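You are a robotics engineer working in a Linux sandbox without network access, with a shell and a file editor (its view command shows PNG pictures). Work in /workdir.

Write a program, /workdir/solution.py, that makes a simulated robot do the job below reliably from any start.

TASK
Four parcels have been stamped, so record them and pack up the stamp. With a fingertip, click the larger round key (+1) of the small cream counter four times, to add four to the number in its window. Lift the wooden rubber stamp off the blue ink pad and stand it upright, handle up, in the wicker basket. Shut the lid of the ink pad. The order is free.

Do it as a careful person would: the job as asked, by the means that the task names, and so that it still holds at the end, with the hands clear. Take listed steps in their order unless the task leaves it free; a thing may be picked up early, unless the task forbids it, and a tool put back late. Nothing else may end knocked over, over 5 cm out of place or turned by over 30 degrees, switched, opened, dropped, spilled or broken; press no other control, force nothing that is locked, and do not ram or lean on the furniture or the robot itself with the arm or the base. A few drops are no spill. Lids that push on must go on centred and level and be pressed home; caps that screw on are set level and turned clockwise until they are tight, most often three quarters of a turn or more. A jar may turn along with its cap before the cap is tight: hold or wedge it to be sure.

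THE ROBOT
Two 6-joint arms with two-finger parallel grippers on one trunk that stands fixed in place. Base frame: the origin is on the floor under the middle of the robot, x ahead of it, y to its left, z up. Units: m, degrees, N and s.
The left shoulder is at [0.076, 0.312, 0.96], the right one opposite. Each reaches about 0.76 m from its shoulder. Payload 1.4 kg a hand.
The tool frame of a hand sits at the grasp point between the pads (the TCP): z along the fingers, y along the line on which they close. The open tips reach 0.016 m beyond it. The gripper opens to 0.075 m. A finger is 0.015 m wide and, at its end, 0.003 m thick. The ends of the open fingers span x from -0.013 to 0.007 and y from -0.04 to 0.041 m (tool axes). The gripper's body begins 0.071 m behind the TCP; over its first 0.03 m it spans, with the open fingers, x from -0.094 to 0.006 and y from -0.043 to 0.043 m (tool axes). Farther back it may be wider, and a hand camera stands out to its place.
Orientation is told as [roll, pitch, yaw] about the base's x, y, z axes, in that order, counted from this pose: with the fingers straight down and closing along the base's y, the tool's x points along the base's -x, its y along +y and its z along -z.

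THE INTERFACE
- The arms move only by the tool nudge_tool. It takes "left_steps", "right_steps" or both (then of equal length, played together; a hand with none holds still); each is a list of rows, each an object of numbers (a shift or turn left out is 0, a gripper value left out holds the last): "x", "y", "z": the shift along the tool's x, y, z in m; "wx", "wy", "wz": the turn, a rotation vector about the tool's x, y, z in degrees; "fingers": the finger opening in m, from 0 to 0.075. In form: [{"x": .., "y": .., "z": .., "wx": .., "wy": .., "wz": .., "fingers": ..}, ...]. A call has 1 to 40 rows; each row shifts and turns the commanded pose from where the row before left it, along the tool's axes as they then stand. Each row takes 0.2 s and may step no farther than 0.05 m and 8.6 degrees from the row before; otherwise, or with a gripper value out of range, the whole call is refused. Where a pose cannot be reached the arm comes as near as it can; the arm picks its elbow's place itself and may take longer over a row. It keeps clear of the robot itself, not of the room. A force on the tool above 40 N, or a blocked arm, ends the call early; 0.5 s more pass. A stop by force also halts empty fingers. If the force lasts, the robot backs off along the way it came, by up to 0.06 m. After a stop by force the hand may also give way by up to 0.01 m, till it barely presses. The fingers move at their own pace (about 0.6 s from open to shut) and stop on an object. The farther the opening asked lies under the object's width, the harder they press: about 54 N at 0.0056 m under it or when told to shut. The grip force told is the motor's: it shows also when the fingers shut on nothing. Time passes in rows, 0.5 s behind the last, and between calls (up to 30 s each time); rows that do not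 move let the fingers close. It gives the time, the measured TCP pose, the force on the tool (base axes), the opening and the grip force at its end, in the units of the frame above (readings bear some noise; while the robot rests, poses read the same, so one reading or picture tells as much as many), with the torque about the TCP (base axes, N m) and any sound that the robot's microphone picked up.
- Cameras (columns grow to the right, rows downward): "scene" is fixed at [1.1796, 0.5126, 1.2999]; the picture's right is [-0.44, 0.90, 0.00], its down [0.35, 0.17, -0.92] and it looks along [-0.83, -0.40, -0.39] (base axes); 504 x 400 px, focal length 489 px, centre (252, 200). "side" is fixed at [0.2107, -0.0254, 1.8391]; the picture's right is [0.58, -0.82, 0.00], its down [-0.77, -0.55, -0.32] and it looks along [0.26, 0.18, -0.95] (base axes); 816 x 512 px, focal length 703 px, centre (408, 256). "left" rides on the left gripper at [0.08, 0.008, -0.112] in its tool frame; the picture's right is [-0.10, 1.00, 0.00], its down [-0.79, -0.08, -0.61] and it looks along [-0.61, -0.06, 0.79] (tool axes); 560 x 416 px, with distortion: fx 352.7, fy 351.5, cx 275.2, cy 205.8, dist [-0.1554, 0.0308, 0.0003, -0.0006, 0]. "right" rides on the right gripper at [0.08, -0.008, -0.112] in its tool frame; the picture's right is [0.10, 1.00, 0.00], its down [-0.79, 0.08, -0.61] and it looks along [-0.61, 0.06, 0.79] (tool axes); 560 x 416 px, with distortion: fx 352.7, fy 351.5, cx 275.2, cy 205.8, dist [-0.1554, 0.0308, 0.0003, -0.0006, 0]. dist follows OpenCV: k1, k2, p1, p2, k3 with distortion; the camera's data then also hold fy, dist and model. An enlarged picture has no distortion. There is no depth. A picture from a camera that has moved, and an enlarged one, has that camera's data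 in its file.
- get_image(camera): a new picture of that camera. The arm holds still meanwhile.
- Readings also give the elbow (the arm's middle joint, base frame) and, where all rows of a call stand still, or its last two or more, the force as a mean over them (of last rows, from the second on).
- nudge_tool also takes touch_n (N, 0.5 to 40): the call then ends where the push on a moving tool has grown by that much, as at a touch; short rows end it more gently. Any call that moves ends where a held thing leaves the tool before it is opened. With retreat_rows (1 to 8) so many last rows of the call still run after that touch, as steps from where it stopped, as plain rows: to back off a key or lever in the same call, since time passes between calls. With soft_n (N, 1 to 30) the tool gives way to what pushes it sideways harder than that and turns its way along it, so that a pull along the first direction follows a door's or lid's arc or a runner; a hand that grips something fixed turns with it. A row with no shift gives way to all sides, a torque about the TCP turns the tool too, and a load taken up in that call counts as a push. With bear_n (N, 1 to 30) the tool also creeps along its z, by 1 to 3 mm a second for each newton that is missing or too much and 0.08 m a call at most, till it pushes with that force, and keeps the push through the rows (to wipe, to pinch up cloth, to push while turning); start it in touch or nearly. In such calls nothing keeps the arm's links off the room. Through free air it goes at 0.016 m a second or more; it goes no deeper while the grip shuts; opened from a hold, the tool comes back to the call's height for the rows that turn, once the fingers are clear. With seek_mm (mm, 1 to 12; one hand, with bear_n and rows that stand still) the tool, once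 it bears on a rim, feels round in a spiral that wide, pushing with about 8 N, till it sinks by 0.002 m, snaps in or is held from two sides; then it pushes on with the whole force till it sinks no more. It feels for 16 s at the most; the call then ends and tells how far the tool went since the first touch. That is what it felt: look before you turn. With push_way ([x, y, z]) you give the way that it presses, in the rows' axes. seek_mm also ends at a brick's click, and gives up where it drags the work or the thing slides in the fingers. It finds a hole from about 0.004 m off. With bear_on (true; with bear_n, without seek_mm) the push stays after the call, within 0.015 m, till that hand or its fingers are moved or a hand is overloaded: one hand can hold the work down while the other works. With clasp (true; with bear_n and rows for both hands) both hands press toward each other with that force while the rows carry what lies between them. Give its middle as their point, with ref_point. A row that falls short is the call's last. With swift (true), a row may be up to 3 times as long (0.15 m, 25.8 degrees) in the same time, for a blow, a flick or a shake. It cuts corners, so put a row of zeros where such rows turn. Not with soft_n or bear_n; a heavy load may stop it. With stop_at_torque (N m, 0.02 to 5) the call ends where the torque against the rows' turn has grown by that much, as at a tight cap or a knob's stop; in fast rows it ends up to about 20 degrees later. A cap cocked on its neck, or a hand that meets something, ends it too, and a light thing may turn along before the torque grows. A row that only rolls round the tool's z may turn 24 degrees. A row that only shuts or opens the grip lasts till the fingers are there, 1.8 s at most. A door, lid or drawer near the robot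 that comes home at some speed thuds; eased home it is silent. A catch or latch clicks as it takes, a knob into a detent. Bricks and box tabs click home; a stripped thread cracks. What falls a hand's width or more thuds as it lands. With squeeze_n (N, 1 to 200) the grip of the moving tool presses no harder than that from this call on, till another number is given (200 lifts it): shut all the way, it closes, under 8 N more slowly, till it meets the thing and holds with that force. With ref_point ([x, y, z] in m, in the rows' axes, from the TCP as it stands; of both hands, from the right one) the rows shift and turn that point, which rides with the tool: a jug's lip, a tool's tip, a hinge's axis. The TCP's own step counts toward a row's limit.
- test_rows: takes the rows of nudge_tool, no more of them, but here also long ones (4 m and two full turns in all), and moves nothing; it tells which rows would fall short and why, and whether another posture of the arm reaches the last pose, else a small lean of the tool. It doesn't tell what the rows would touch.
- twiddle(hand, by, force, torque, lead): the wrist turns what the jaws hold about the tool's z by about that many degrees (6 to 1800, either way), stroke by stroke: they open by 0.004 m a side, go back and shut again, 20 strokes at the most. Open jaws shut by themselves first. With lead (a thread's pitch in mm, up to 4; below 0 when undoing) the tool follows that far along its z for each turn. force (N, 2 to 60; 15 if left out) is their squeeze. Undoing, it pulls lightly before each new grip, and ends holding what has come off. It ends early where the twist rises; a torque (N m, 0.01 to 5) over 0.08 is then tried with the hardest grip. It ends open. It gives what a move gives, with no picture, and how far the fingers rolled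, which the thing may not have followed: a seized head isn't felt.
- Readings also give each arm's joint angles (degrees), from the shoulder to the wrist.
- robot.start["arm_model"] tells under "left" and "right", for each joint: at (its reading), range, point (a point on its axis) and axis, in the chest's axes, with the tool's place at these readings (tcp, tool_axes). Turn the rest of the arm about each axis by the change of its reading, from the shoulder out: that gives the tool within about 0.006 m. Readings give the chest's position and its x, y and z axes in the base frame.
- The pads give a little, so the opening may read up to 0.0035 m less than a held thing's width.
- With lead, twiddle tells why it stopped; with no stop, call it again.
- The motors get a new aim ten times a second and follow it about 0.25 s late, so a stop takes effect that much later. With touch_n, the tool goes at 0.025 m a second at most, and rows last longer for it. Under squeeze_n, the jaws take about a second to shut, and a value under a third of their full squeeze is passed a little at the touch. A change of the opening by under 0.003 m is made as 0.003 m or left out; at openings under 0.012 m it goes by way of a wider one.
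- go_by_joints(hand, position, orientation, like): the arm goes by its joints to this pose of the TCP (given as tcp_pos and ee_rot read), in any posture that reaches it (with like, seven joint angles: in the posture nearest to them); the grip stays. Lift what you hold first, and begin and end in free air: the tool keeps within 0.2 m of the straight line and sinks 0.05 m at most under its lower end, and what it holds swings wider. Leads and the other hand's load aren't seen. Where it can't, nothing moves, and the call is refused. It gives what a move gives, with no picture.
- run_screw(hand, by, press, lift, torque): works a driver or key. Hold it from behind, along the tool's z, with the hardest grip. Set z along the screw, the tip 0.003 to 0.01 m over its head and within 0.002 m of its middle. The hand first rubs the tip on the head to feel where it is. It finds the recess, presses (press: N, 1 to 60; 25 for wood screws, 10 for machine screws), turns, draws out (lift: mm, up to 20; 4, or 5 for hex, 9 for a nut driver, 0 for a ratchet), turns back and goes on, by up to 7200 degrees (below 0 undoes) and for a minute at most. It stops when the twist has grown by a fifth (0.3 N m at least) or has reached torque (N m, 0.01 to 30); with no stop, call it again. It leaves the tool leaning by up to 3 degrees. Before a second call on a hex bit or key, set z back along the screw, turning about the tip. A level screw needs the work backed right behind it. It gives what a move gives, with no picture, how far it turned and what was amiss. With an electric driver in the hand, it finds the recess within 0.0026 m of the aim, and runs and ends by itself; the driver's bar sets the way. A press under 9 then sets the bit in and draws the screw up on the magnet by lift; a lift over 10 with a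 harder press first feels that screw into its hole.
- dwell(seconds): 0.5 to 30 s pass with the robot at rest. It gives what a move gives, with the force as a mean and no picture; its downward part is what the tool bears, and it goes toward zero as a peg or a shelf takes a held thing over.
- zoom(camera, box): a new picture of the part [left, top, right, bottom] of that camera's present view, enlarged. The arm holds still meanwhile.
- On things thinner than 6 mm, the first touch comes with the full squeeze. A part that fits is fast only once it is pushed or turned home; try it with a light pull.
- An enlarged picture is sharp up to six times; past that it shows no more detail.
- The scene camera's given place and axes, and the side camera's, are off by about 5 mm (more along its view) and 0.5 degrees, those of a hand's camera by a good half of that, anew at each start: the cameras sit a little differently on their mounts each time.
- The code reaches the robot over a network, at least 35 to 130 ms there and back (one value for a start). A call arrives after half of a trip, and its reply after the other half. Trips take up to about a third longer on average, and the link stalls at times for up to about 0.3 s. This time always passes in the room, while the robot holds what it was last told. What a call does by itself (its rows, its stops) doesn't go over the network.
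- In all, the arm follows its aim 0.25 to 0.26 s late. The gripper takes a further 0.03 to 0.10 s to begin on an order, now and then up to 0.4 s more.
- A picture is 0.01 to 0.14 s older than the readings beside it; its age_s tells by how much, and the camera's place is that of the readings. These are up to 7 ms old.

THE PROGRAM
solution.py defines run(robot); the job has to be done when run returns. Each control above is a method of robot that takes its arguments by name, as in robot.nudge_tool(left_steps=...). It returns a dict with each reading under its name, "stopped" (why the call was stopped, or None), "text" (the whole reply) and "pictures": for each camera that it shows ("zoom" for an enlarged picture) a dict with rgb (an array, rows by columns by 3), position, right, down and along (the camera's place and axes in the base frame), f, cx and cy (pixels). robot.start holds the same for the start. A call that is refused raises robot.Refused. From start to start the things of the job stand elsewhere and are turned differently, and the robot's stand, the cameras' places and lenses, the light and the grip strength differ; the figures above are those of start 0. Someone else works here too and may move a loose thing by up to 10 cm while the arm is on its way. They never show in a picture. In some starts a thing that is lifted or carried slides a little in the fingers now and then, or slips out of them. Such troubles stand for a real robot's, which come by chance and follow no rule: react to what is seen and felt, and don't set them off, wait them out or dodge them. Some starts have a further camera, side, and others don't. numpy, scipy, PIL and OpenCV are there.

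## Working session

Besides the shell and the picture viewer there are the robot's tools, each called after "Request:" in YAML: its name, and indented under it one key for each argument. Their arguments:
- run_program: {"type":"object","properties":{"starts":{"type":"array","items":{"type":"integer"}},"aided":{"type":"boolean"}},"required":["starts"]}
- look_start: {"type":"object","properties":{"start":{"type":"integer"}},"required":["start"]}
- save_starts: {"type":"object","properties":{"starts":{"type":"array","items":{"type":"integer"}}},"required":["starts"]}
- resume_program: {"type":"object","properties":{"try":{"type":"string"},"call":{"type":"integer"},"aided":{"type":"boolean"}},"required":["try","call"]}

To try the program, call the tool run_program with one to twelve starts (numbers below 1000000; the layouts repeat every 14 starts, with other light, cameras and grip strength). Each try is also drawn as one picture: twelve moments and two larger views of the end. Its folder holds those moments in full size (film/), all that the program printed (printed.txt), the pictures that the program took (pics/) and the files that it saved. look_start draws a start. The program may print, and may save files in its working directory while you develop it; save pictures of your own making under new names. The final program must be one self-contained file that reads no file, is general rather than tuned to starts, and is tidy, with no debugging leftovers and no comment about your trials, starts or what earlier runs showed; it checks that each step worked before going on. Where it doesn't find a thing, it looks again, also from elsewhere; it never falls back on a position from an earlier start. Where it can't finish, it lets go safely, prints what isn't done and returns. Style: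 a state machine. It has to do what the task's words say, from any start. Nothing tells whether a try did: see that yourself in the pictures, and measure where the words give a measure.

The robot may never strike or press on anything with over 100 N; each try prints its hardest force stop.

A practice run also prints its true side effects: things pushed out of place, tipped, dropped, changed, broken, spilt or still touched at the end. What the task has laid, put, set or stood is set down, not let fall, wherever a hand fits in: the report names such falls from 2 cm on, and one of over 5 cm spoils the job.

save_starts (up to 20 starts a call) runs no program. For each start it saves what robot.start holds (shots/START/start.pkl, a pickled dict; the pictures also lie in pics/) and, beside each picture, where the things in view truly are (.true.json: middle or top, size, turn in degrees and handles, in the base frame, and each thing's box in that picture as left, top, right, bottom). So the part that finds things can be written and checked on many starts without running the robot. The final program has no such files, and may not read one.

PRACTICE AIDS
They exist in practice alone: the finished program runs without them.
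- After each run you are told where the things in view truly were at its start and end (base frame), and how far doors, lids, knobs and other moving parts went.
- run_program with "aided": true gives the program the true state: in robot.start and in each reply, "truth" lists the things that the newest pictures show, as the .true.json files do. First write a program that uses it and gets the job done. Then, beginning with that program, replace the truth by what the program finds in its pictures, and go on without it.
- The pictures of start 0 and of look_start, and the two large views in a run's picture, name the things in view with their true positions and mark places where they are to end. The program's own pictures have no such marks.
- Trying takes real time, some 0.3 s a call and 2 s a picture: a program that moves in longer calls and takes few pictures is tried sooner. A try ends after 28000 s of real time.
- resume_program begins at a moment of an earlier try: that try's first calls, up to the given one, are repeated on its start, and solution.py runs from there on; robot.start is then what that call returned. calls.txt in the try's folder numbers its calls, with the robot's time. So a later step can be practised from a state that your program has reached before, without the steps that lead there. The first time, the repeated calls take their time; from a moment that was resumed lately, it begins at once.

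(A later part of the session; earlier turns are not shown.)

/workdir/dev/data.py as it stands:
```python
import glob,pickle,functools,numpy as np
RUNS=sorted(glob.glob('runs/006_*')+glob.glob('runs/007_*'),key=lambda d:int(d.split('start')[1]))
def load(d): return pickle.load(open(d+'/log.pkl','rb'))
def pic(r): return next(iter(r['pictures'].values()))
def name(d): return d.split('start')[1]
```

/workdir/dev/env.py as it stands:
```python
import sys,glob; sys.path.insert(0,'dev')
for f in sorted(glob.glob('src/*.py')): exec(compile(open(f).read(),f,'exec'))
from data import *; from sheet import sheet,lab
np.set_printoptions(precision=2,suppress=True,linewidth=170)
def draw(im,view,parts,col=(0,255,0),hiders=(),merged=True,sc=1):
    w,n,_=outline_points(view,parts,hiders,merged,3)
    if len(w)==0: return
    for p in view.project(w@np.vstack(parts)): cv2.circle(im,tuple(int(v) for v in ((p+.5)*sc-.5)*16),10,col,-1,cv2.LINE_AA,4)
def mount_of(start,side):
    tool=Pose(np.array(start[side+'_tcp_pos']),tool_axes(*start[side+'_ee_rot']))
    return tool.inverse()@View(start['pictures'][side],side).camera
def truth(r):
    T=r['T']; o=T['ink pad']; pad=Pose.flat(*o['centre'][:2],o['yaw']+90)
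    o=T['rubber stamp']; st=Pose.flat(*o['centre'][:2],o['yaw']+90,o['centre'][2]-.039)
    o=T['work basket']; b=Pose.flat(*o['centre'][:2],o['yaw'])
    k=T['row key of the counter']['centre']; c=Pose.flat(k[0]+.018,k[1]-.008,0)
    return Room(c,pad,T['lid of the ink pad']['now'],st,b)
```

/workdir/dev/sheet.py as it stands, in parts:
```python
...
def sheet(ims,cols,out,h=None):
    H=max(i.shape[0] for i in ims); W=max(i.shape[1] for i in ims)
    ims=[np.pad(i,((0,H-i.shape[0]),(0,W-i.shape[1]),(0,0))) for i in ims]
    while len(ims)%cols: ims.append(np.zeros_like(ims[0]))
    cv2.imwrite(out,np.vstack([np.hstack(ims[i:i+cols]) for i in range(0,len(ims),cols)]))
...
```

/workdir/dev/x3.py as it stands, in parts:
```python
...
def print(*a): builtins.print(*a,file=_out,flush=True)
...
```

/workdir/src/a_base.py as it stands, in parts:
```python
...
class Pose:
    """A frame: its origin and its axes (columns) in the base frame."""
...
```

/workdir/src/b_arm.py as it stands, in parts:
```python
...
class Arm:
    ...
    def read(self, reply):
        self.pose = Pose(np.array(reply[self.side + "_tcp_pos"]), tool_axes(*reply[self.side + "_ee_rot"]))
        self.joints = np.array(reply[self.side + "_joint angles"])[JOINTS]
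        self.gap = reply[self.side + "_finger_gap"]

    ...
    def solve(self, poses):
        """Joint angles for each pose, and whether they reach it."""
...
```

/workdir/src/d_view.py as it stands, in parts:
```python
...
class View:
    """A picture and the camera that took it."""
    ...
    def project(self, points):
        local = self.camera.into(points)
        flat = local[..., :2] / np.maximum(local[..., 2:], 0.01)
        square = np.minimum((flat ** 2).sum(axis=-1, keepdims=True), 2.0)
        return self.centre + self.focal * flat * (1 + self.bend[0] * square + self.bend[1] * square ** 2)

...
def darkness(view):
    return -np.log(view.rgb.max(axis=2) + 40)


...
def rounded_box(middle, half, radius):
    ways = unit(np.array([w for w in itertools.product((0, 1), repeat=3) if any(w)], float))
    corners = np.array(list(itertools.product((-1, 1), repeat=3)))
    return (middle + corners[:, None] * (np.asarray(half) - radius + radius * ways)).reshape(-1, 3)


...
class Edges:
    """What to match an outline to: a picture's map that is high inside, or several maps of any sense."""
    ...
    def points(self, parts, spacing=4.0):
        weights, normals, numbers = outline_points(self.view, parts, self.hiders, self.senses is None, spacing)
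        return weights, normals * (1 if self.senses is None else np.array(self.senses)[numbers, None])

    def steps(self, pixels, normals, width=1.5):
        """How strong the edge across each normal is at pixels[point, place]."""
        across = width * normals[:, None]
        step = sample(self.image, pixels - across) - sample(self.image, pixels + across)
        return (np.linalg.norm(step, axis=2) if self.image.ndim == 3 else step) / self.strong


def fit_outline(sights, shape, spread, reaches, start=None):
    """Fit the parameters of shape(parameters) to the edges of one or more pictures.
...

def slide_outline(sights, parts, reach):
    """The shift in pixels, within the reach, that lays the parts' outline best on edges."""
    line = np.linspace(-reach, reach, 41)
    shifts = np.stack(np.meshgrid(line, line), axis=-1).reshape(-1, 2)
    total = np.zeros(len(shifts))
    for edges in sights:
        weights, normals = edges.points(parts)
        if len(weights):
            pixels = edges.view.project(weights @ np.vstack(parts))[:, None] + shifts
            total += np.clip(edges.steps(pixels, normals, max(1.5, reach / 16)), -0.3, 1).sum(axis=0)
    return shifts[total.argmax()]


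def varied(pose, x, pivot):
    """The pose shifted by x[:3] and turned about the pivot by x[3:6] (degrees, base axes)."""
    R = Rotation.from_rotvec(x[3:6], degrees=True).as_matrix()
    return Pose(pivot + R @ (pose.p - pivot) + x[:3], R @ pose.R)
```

View /workdir/tmp/s.png

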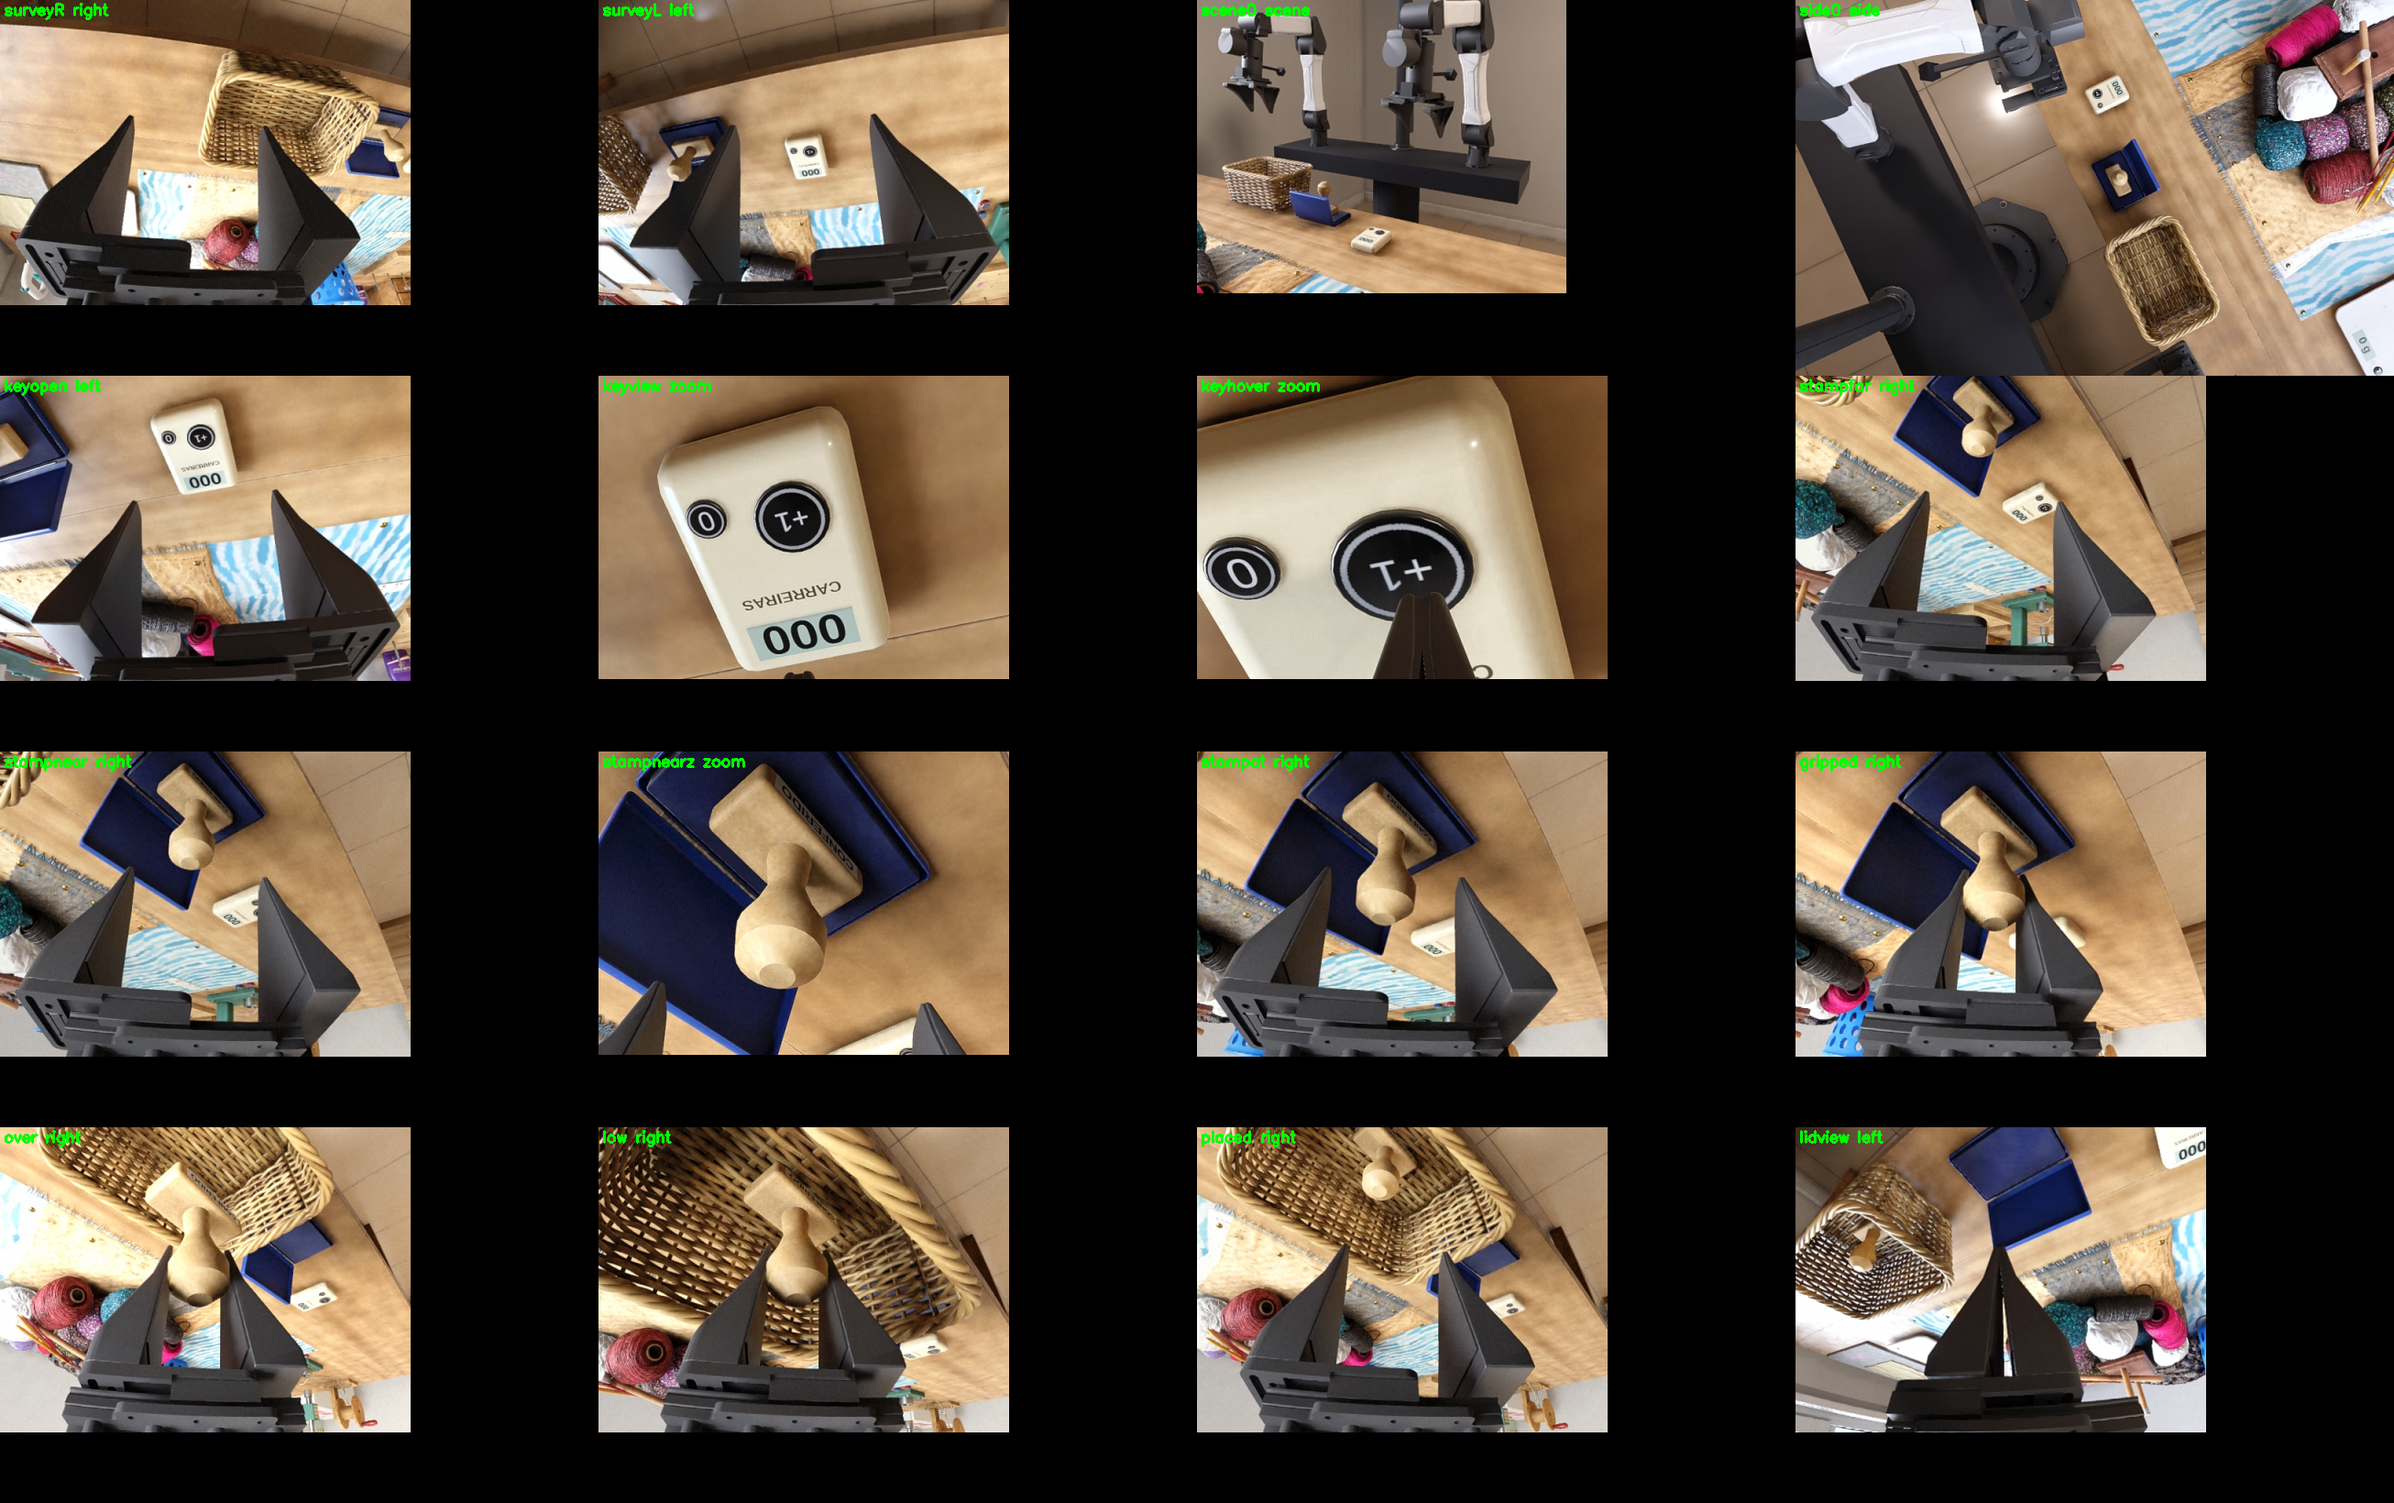

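```bash
cd /workdir && cat > dev/c2.py <<'EOF'
exec(open('dev/env.py').read())
M={h:Pose(*v) for h,v in pickle.load(open('tmp/mount.pkl','rb')).items()}
# per-start camera shift + shared finger dims
def fingers(gap,d):
    out=[]
    for s in(-1,1):
        out.append(np.array([(x,s*(gap/2+y),z) for xs,ys,z in(((d[0],d[1]),(0,d[2]),.016),((d[3],d[4]),(0,d[5]),-.010)) for x in xs for y in ys]))
    return out
def hid(gap): return [rounded_box([-.02,s*(gap/2+.005),-.03],[.03,.015,.021],.001) for s in(-1,1)]
D0=np.array([-.005,.003,.002,-.014,.007,.007])
ims=[]
for d in RUNS[:6]:
    L=dict(load(d))
    for tag,h in(('keyopen','left'),('stampfar','right')):
        v=View(pic(L[tag]),h); v.camera=M[h]
        g=v.rgb; im=lab((255*(g/255)**.6).astype(np.uint8),name(d),4); draw(im,v,fingers(.075,D0),sc=4)
        c=(v.project(np.array([[0,-.0375,.008],[0,.0375,.008]]))*4).astype(int)
        ims+= [im[y-110:y+150,x-110:x+110] for x,y in c]
sheet(ims,8,'tmp/s.png')
EOF
python3 dev/c2.py
```

```text
(no output)
```

View /workdir/tmp/s.png

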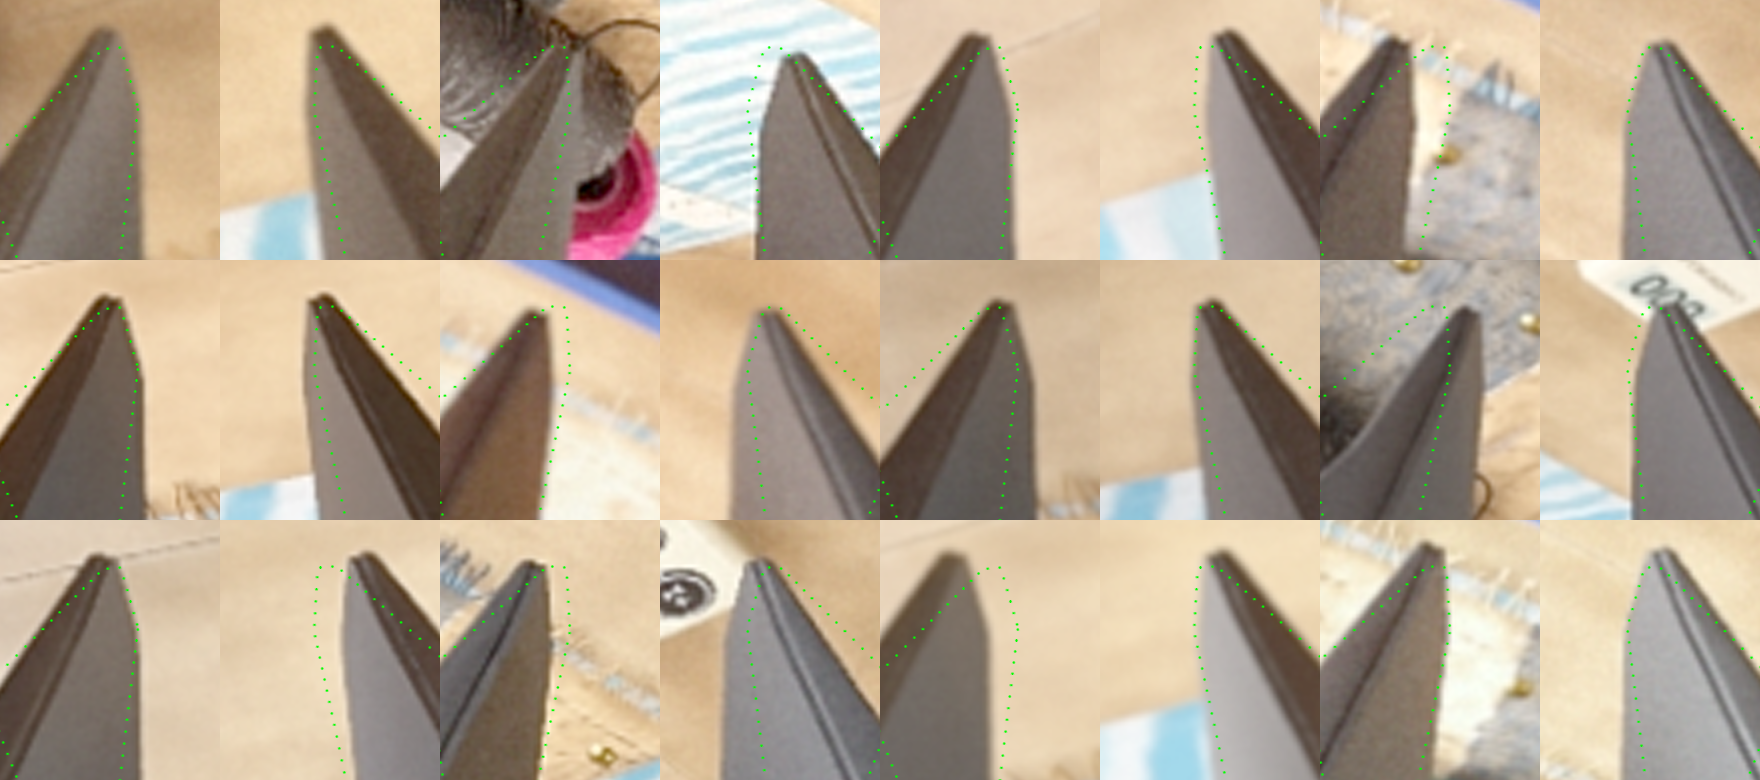

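```bash
cd /workdir && cat > dev/bundle.py <<'EOF'
# joint fit of shared shape dims g and per-problem parameters
def measure(edges,parts,reach):
    w,n=edges.points(parts)
    if len(w)==0: return None
    px=edges.view.project(w@np.vstack(parts)); places=np.arange(-reach,reach+.1,.5)
    st=ndimage.gaussian_filter1d(edges.steps(px[:,None]+places[:,None]*n[:,None],n),1.5,axis=1,mode='nearest')
    b=(np.tanh(st/3)*(1-.5*(places/reach)**2)).argmax(1); i=np.arange(len(b))
    near=np.maximum(st-.6*st[i,b,None],0)+1e-9; near*=np.abs(places-places[b,None])<=2.5
    return w,n,px,near@places/near.sum(1),np.clip(st[i,b],0,1)
def bundle(problems,g,gspread,reaches,verbose=True):
    """problems: dicts with sights, shape(x,g), spread, x"""
    g=np.array(g,float); g0=g.copy(); gs=np.array(gspread,float)
    for reach in reaches:
        S=np.eye(len(g)); rhs=-(g-g0)/gs; keep=[]; res=[]
        for P in problems:
            x=P['x']; sp=np.array(P['spread'],float); parts=P['shape'](x,g)
            nud=[np.vstack(P['shape'](x+.01*sp*w,g)) for w in np.eye(len(x))]+[np.vstack(P['shape'](x,g+.01*gs*w)) for w in np.eye(len(g))]
            J=[];r=[];s=[]
            for e in P['sights']:
                m=measure(e,parts,reach)
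                if m is None: continue
                w,n,px,gap,st=m; J.append(np.column_stack([((e.view.project(w@c)-px)*n).sum(1)*100 for c in nud])); r.append(gap); s.append(st)
            if not J: keep.append(None); continue
            J=np.vstack(J); r=np.concatenate(r); s=np.concatenate(s); tol=max(.8,reach*.3)
            t=.15*s**2/(1+(r/tol)**2)**2/tol**2; H=J.T@(J*t[:,None]); b=J.T@(t*r); k=len(x)
            A=H[:k,:k]+np.eye(k); bl=b[:k]-x/sp; Ai=np.linalg.inv(A)
            S+=H[k:,k:]-H[k:,:k]@Ai@H[:k,k:]; rhs+=b[k:]-H[k:,:k]@Ai@bl; keep.append((Ai,bl,H[:k,k:]))
            P['support']=np.mean(s*(np.abs(r)<1.6)); res.append(np.median(np.abs(r)))
        dg=np.linalg.solve(S,rhs); g=g+dg*gs
        for P,k in zip(problems,keep):
            if k: P['x']=P['x']+k[0]@(k[1]-k[2]@dg)*P['spread']
        if verbose: print('reach',reach,'med',np.round(np.median(res),2),'sup',np.round(np.mean([P['support'] for P in problems]),2),'g',(g*1000).round(2))
    return g
EOF
cat >> dev/env.py <<'EOF'
exec(open('dev/bundle.py').read())
M={h:Pose(*v) for h,v in pickle.load(open('tmp/mount.pkl','rb')).items()}
EOF
cat > dev/c2.py <<'EOF'
exec(open('dev/env.py').read())
def fingers(gap,d):
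    out=[]
    for s in(-1,1):
        out.append(np.array([(x,s*(gap/2+y),z) for xs,ys,z in(((d[0],d[1]),(d[6],d[2]),.016),((d[3],d[4]),(d[6],d[5]),-.014)) for x in xs for y in ys]))
    return out
HID=[np.array([(x,y,z) for x,z in((-.011,-.011),(-.06,-.05)) for y in(-.07,.07)])]
HID=[np.array([(x,y,z) for x,z in((.001,-.012),(-.06,-.05)) for y in(-.07,.07)])]
D0=np.array([-.005,.003,.002,-.016,.008,.007,0])
probs=[]
for d in RUNS:
    L=dict(load(d))
    for tags,h in((('surveyL','keyopen'),'left'),(('surveyR','surveyR2','stampfar'),'right')):
        S=[]
        for t in tags:
            v=View(pic(L[t]),h); v.camera=M[h]; S.append(Edges(v,darkness(v),.35,HID))
        P=dict(sights=S,shape=lambda x,g:[p-x for p in fingers(.075,g)],spread=np.full(3,.002),name=name(d)+h)
        P['x'],s=fit_outline(S,lambda x:P['shape'](x,D0),P['spread'],(14,10,6,4)); probs.append(P)
g=bundle(probs,D0,[.002,.002,.002,.004,.003,.003,.00001],(6,5,4,3,3,3,3,3))
X=np.array([P['x'] for P in probs])*1000
for P in probs: print(P['name'],P['x']*1000,round(P['support'],2))
print(X[::2].mean(0),X[1::2].mean(0),X.std(0)); print((X[::2]@M['left'].R).std(0),(X[1::2]@M['right'].R).std(0))
pickle.dump({P['name']:P['x'] for P in probs},open('tmp/shift.pkl','wb'))
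ims=[]
for P in probs[:12]:
    v=P['sights'][-1].view; im=lab((255*(v.rgb/255)**.6).astype(np.uint8),'',4); draw(im,v,P['shape'](P['x'],g),hiders=HID,sc=4)
    c=(v.project(np.array([[0,-.0375,.008],[0,.0375,.008]]))*4).astype(int)
    ims+= [im[y-110:y+150,x-110:x+110] for x,y in c]
sheet(ims,8,'tmp/s.png')
EOF
time python3 dev/c2.py
```

```text
reach 6 med 1.96 sup 0.39 g [ -4.98   3.89   2.73 -18.82   7.2    6.82   0.  ]
reach 5 med 1.04 sup 0.6 g [ -5.28   4.32   2.89 -20.23   6.85   6.61   0.  ]
reach 4 med 0.61 sup 0.69 g [ -5.5    4.56   2.84 -20.95   6.58   6.71   0.  ]
reach 3 med 0.49 sup 0.7 g [ -5.69   4.7    2.78 -21.45   6.24   6.98   0.  ]
reach 3 med 0.48 sup 0.72 g [ -5.9    4.81   2.71 -21.73   5.91   7.26   0.  ]
reach 3 med 0.4 sup 0.72 g [ -6.08   4.88   2.66 -22.18   5.65   7.49   0.  ]
reach 3 med 0.34 sup 0.73 g [ -6.23   4.91   2.65 -22.7    5.46   7.66   0.  ]
reach 3 med 0.36 sup 0.74 g [ -6.31   4.95   2.62 -23.32   5.31   7.8    0.  ]
0left [ 0.77  0.52 -1.68] 0.95
0right [ 1.28 -1.48  1.66] 0.8
1left [-1.68 -0.28  2.69] 0.91
1right [-1.4   1.74  0.74] 0.48
2left [ 2.04  0.62 -2.2 ] 1.0
2right [1.74 1.33 1.49] 0.93
4left [ 2.65 -0.4  -1.35] 0.84
4right [ 0.6  -0.71  0.98] 0.51
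5left [-1.83 -1.35  1.15] 0.51
5right [ 1.43  1.82 -0.13] 0.95
6left [-2.35  1.41 -0.05] 0.43
6right [-0.48  0.15 -0.07] 0.85
7left [0.41 0.69 0.9 ] 0.53
7right [-2.74 -1.64  2.29] 0.87
8left [-2.84 -2.49  0.73] 0.88
8right [-1.26  2.96  1.26] 0.93
9left [ 2.25  2.29 -1.93] 0.92
9right [ 0.04 -1.8   2.85] 0.91
10left [ 0.56 -0.39  1.46] 0.87
10right [-0.82 -1.8   0.7 ] 0.43
11left [ 0.74  2.7  -0.41] 0.4
11right [ 1.12 -2.46 -0.83] 0.94
12left [-1.59 -1.29  2.13] 0.77
12right [-0.77 -0.24  0.07] 0.21
13left [ 2.13 -0.31  0.13] 0.56
13right [ 1.34 -0.76 -1.96] 0.71
17left [ 1.15  1.17 -0.43] 0.87
17right [-0.11  0.17  1.01] 0.71
[0.17 0.21 0.08] [-0.   -0.19  0.72] [1.56 1.5  1.38]
[1.3  1.07 2.12] [1.57 1.02 1.44]
real	0m9.236s
user	0m6.317s
sys	0m3.446s
```

View /workdir/tmp/s.png

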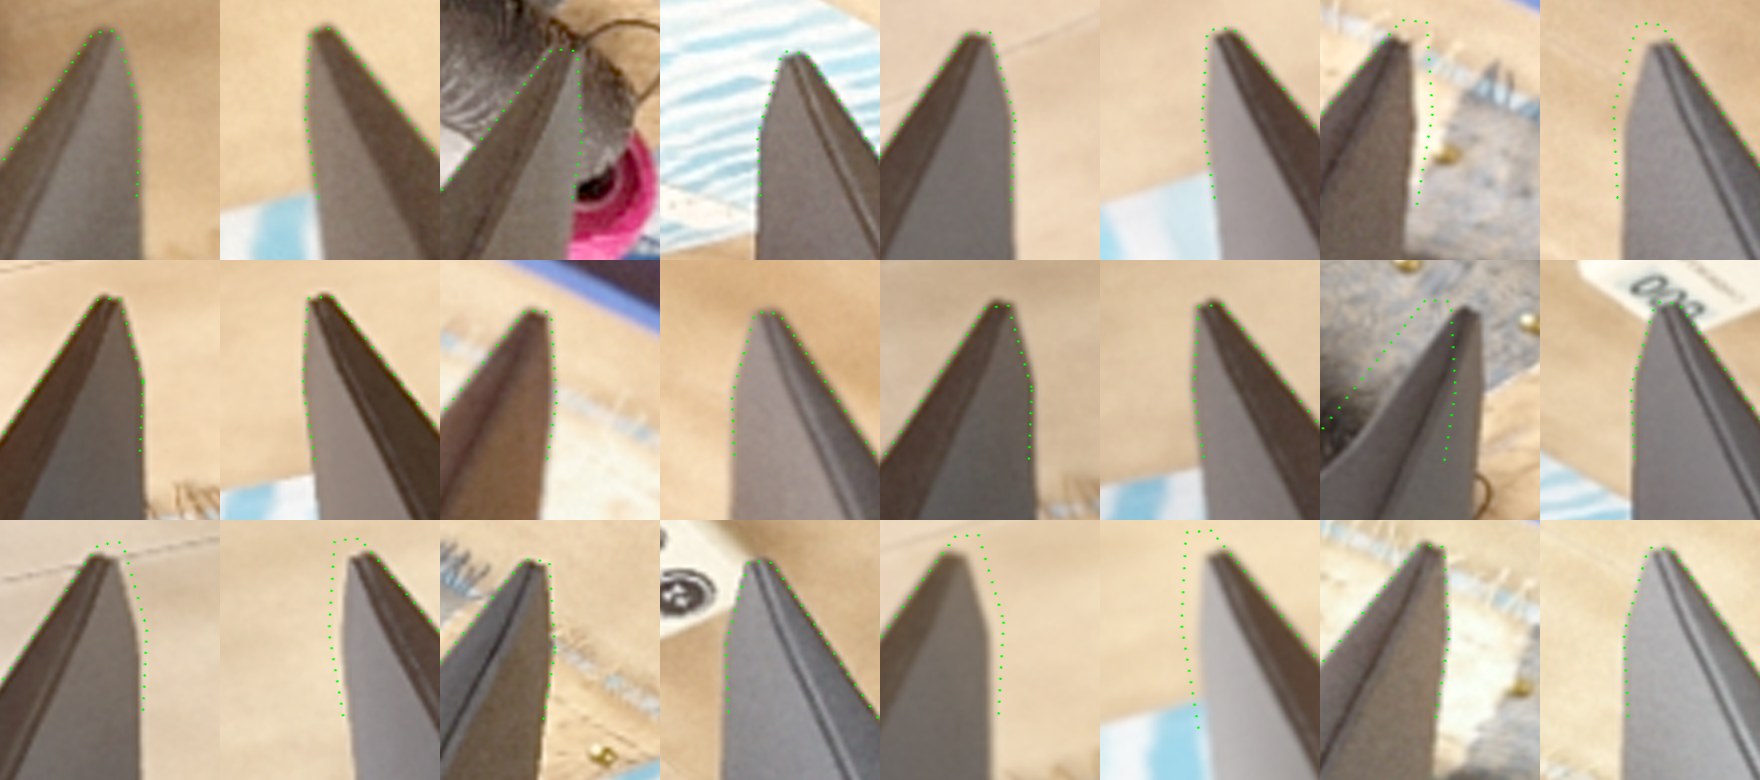

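```bash
cd /workdir && cat > dev/c3.py <<'EOF'
exec(open('dev/env.py').read())
ims=[]
for n,tag in(('0','keyopen'),('5','keyopen'),('6','keyopen'),('11','keyopen'),('4','surveyR2'),('1','surveyR2'),('12','surveyR2'),('2','surveyR2')):
    d=[r for r in RUNS if name(r)==n][0]; L=dict(load(d)); p=pic(L[tag])
    im=lab((255*(p['rgb']/255)**.55).astype(np.uint8),n+tag,1.5)
    for x in range(0,840,60): cv2.line(im,(x,0),(x,624),(0,255,255),1)
    for y in range(0,624,60): cv2.line(im,(0,y),(840,y),(0,255,255),1)
    ims.append(im[200:]); print(n,p['f'],p['fy'],p['cx'],p['cy'],p['dist'],L['start']['left_finger_gap'],L['start']['right_finger_gap'])
sheet(ims,2,'tmp/s.png')
EOF
python3 dev/c3.py
```

```text
0 352.7 351.5 275.2 205.8 [-0.16  0.03  0.   -0.    0.  ] 0.075 0.075
5 352.7 351.5 275.2 205.8 [-0.16  0.03  0.   -0.    0.  ] 0.0751 0.0751
6 352.7 351.5 275.2 205.8 [-0.16  0.03  0.   -0.    0.  ] 0.075 0.075
11 352.7 351.5 275.2 205.8 [-0.16  0.03  0.   -0.    0.  ] 0.0749 0.0749
4 352.7 351.5 275.2 205.8 [-0.16  0.03  0.   -0.    0.  ] 0.075 0.075
1 352.7 351.5 275.2 205.8 [-0.16  0.03  0.   -0.    0.  ] 0.0749 0.0749
12 352.7 351.5 275.2 205.8 [-0.16  0.03  0.   -0.    0.  ] 0.0751 0.0751
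2 352.7 351.5 275.2 205.8 [-0.16  0.03  0.   -0.    0.  ] 0.0749 0.0749
```

View /workdir/tmp/s.png

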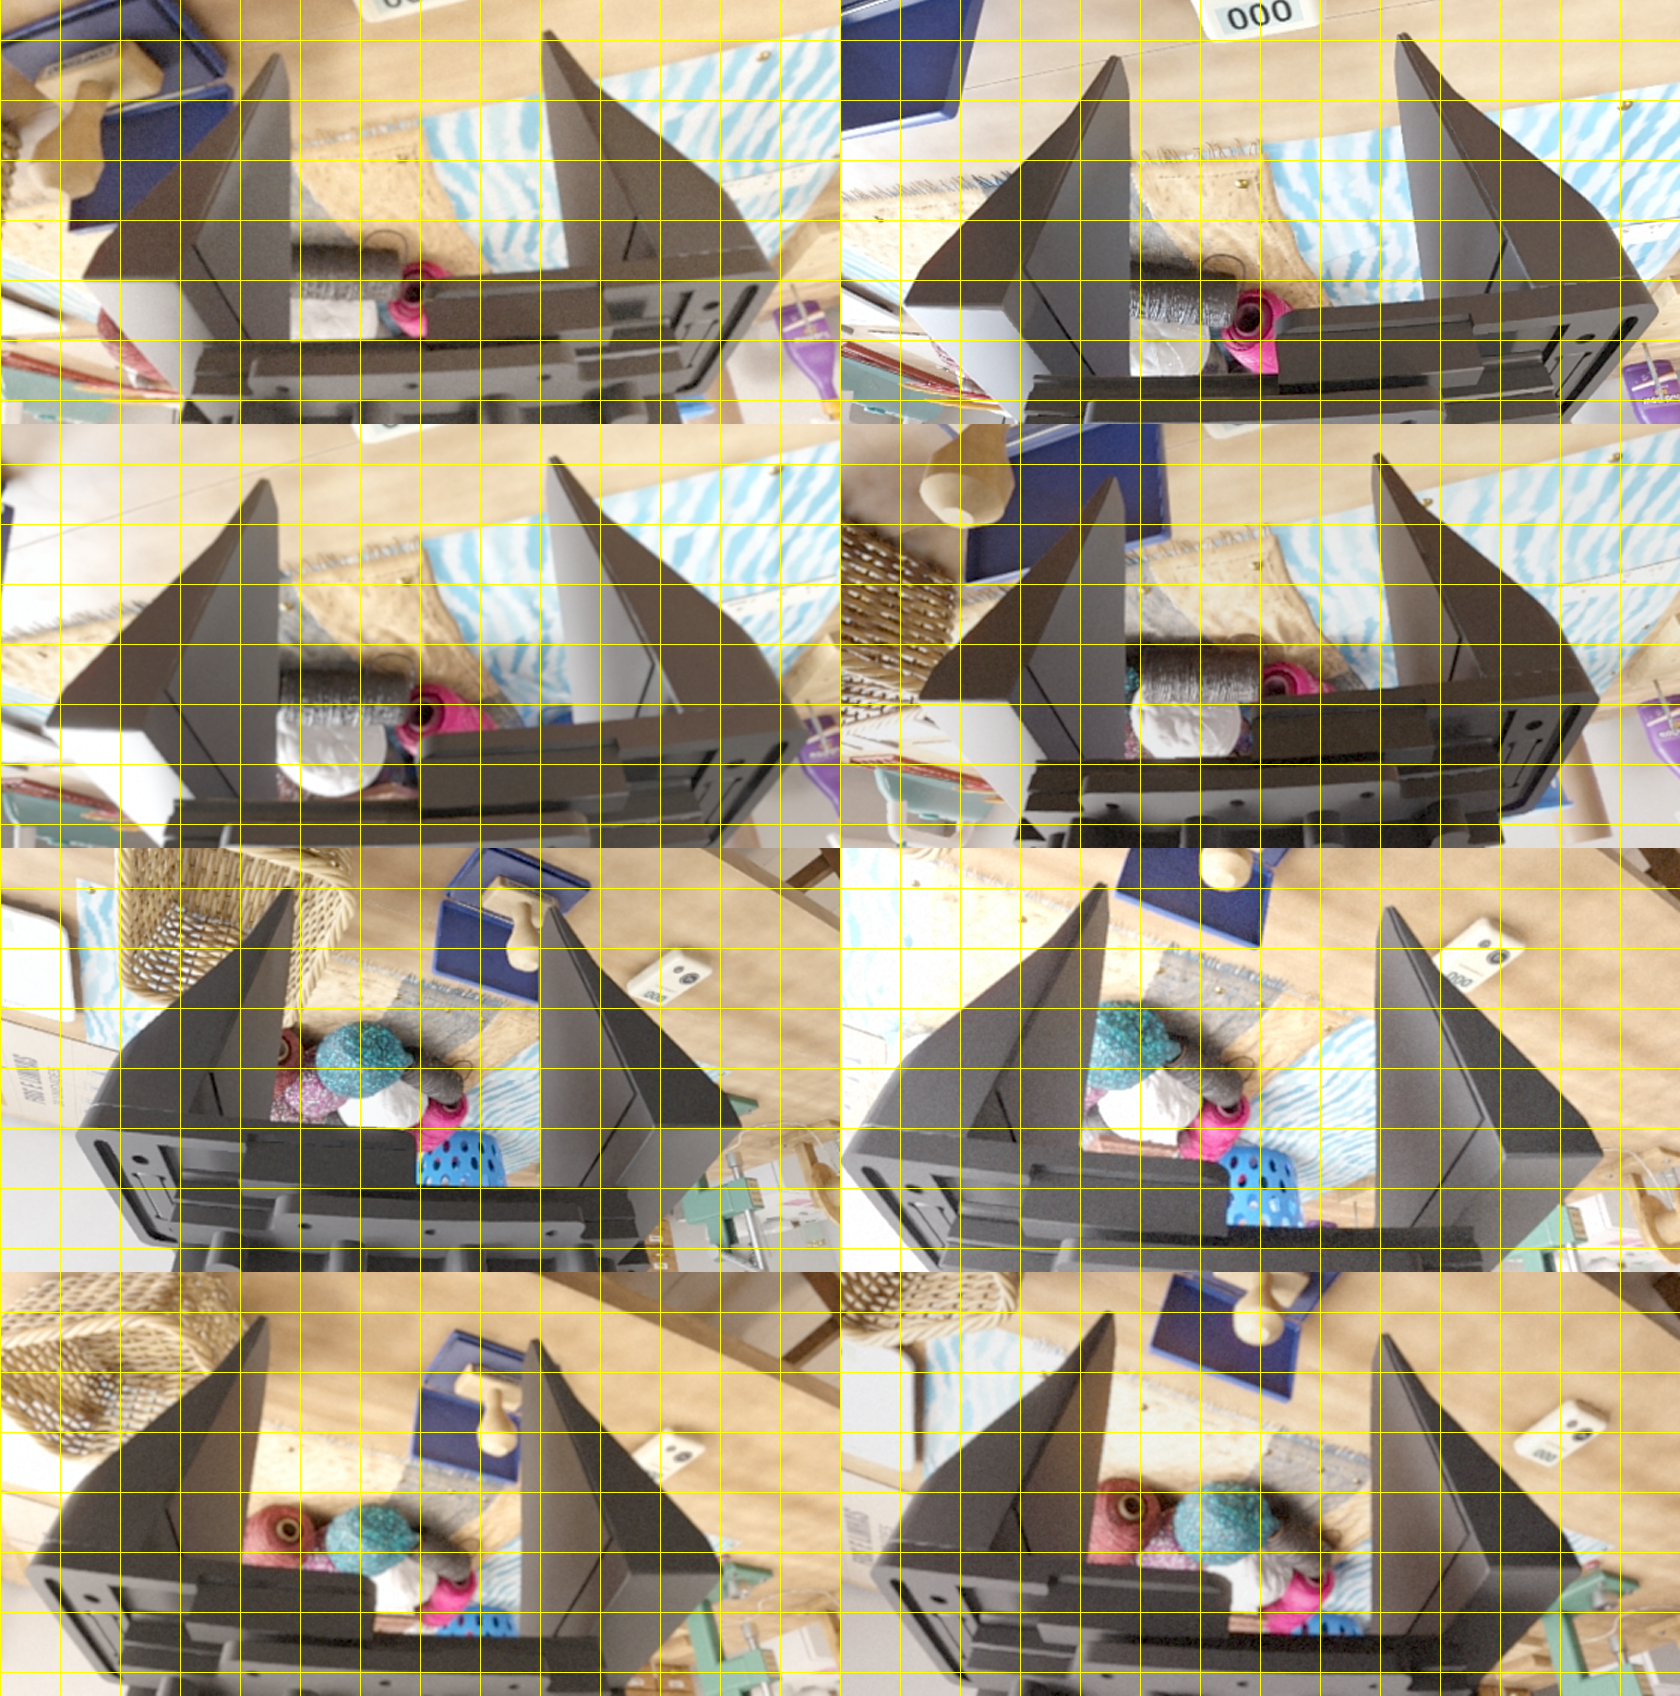

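```bash
cd /workdir && python3 - <<'EOF'
s=open('src/d_view.py').read()
a=s.index('def slide_outline'); b=s.index('def varied')
s=s[:a]+'''def search_outline(sights, shape, spread, start=None):
    """The parameters, out of many drawn from the spread, that lay the outline best on edges."""
    spread = np.asarray(spread, float)
    x = np.zeros(len(spread)) if start is None else np.array(start, float)
    for share in (1.0, 0.4, 0.15):
        tries = share * np.random.default_rng(0).normal(size=(2000, len(x)))
        parts = shape(x)
        corners = np.vstack(parts)
        nudged = [np.vstack(shape(x + 0.01 * spread * way)) for way in np.eye(len(x))]
        total, count = np.zeros(len(tries)), 1
        for edges in sights:
            weights, normals = edges.points(parts, 7.0)
            if len(weights):
                pixels = edges.view.project(weights @ corners)
                moves = tries @ np.stack([(edges.view.project(weights @ c) - pixels) * 100 for c in nudged], axis=1)
                width = max(1.5, moves.std() / 4)
                total += np.clip(edges.steps(pixels[:, None] + moves, normals, width), -0.3, 1).sum(axis=0)
                count += len(weights)
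        x = x + spread * tries[np.argmax(total / count - 0.004 * ((x / spread + tries) ** 2).sum(axis=1))]
    return x


'''+s[b:]
open('src/d_view.py','w').write(s)
s=open('dev/c2.py').read()
s=s.replace("shape=lambda x,g:[p-x for p in fingers(.075,g)],spread=np.full(3,.002)","shape=lambda x,g,h=h:[p-M[h].R@x for p in fingers(.075,g)],spread=np.array([.002,.002,.005])")
s=s.replace("P['x'],s=fit_outline(S,lambda x:P['shape'](x,D0),P['spread'],(14,10,6,4))","f=lambda x:P['shape'](x,D0); P['x'],s=fit_outline(S,f,P['spread'],(5,4),search_outline(S,f,P['spread']))")
s=s.replace("D0=np.array([-.005,.003,.002,-.016,.008,.007,0])","D0=np.array([-.0063,.005,.0026,-.023,.0053,.0078,0])").replace("; print((X[::2]@M['left'].R).std(0),(X[1::2]@M['right'].R).std(0))","")
s=s.replace("for P in probs: print(P['name'],P['x']*1000,round(P['support'],2))","print([round(float(P['support']),2) for P in probs]); print(X.T)")
open('dev/c2.py','w').write(s)
EOF
time python3 dev/c2.py
```

```text
reach 6 med 0.22 sup 0.88 g [ -7.     4.43   2.51 -27.13   4.84   7.69   0.  ]
reach 5 med 0.23 sup 0.89 g [ -7.08   4.45   2.49 -27.78   4.98   7.58   0.  ]
reach 4 med 0.24 sup 0.89 g [ -7.04   4.44   2.51 -28.47   5.09   7.47   0.  ]
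reach 3 med 0.2 sup 0.89 g [ -6.93   4.47   2.49 -29.36   5.18   7.38   0.  ]
reach 3 med 0.22 sup 0.89 g [ -6.9    4.47   2.5  -29.53   5.2    7.37   0.  ]
reach 3 med 0.21 sup 0.89 g [ -6.89   4.49   2.48 -29.53   5.21   7.35   0.  ]
reach 3 med 0.21 sup 0.89 g [ -6.88   4.49   2.48 -29.58   5.22   7.35   0.  ]
reach 3 med 0.2 sup 0.89 g [ -6.9    4.49   2.48 -29.55   5.23   7.34   0.  ]
[0.95, 0.81, 0.99, 0.96, 0.94, 0.93, 0.91, 0.92, 0.9, 0.96, 0.9, 0.85, 0.96, 0.89, 0.9, 0.92, 0.9, 0.93, 0.88, 0.81, 0.69, 0.91, 0.94, 0.81, 0.9, 0.82, 0.85, 0.73]
[[ 0.47 -1.4  -0.1   1.62  0.47  1.46 -0.67 -2.59 -1.25  1.94  1.61  0.08  0.61 -1.91 -2.16  2.81  2.09 -1.8  -0.39 -3.69  2.69 -2.36 -1.1   3.82 -0.55 -0.53  1.07
   0.09]
 [ 0.86 -1.72 -0.25 -1.34  0.32 -1.84 -0.2  -0.53 -0.49 -0.48 -0.48  0.83 -2.44  0.82  2.23  0.69 -0.01 -1.66 -1.    0.6   1.33 -0.07 -0.39 -3.01  1.12  1.19 -0.3
  -0.3 ]
 [-1.47  1.05  4.51  7.42 -2.95  0.94 -3.52 -5.43  6.2  -0.35  7.43  0.82  5.07  4.43  3.31  2.87 -3.3   3.09  1.64 -3.97 -3.56 -1.15  5.14 -1.01 -5.94 -3.37 -0.66
   1.87]]
[0.2  0.02 0.85] [-0.17 -0.49  0.51] [1.8  1.18 3.81]
real	0m8.898s
user	0m7.395s
sys	0m2.159s
```

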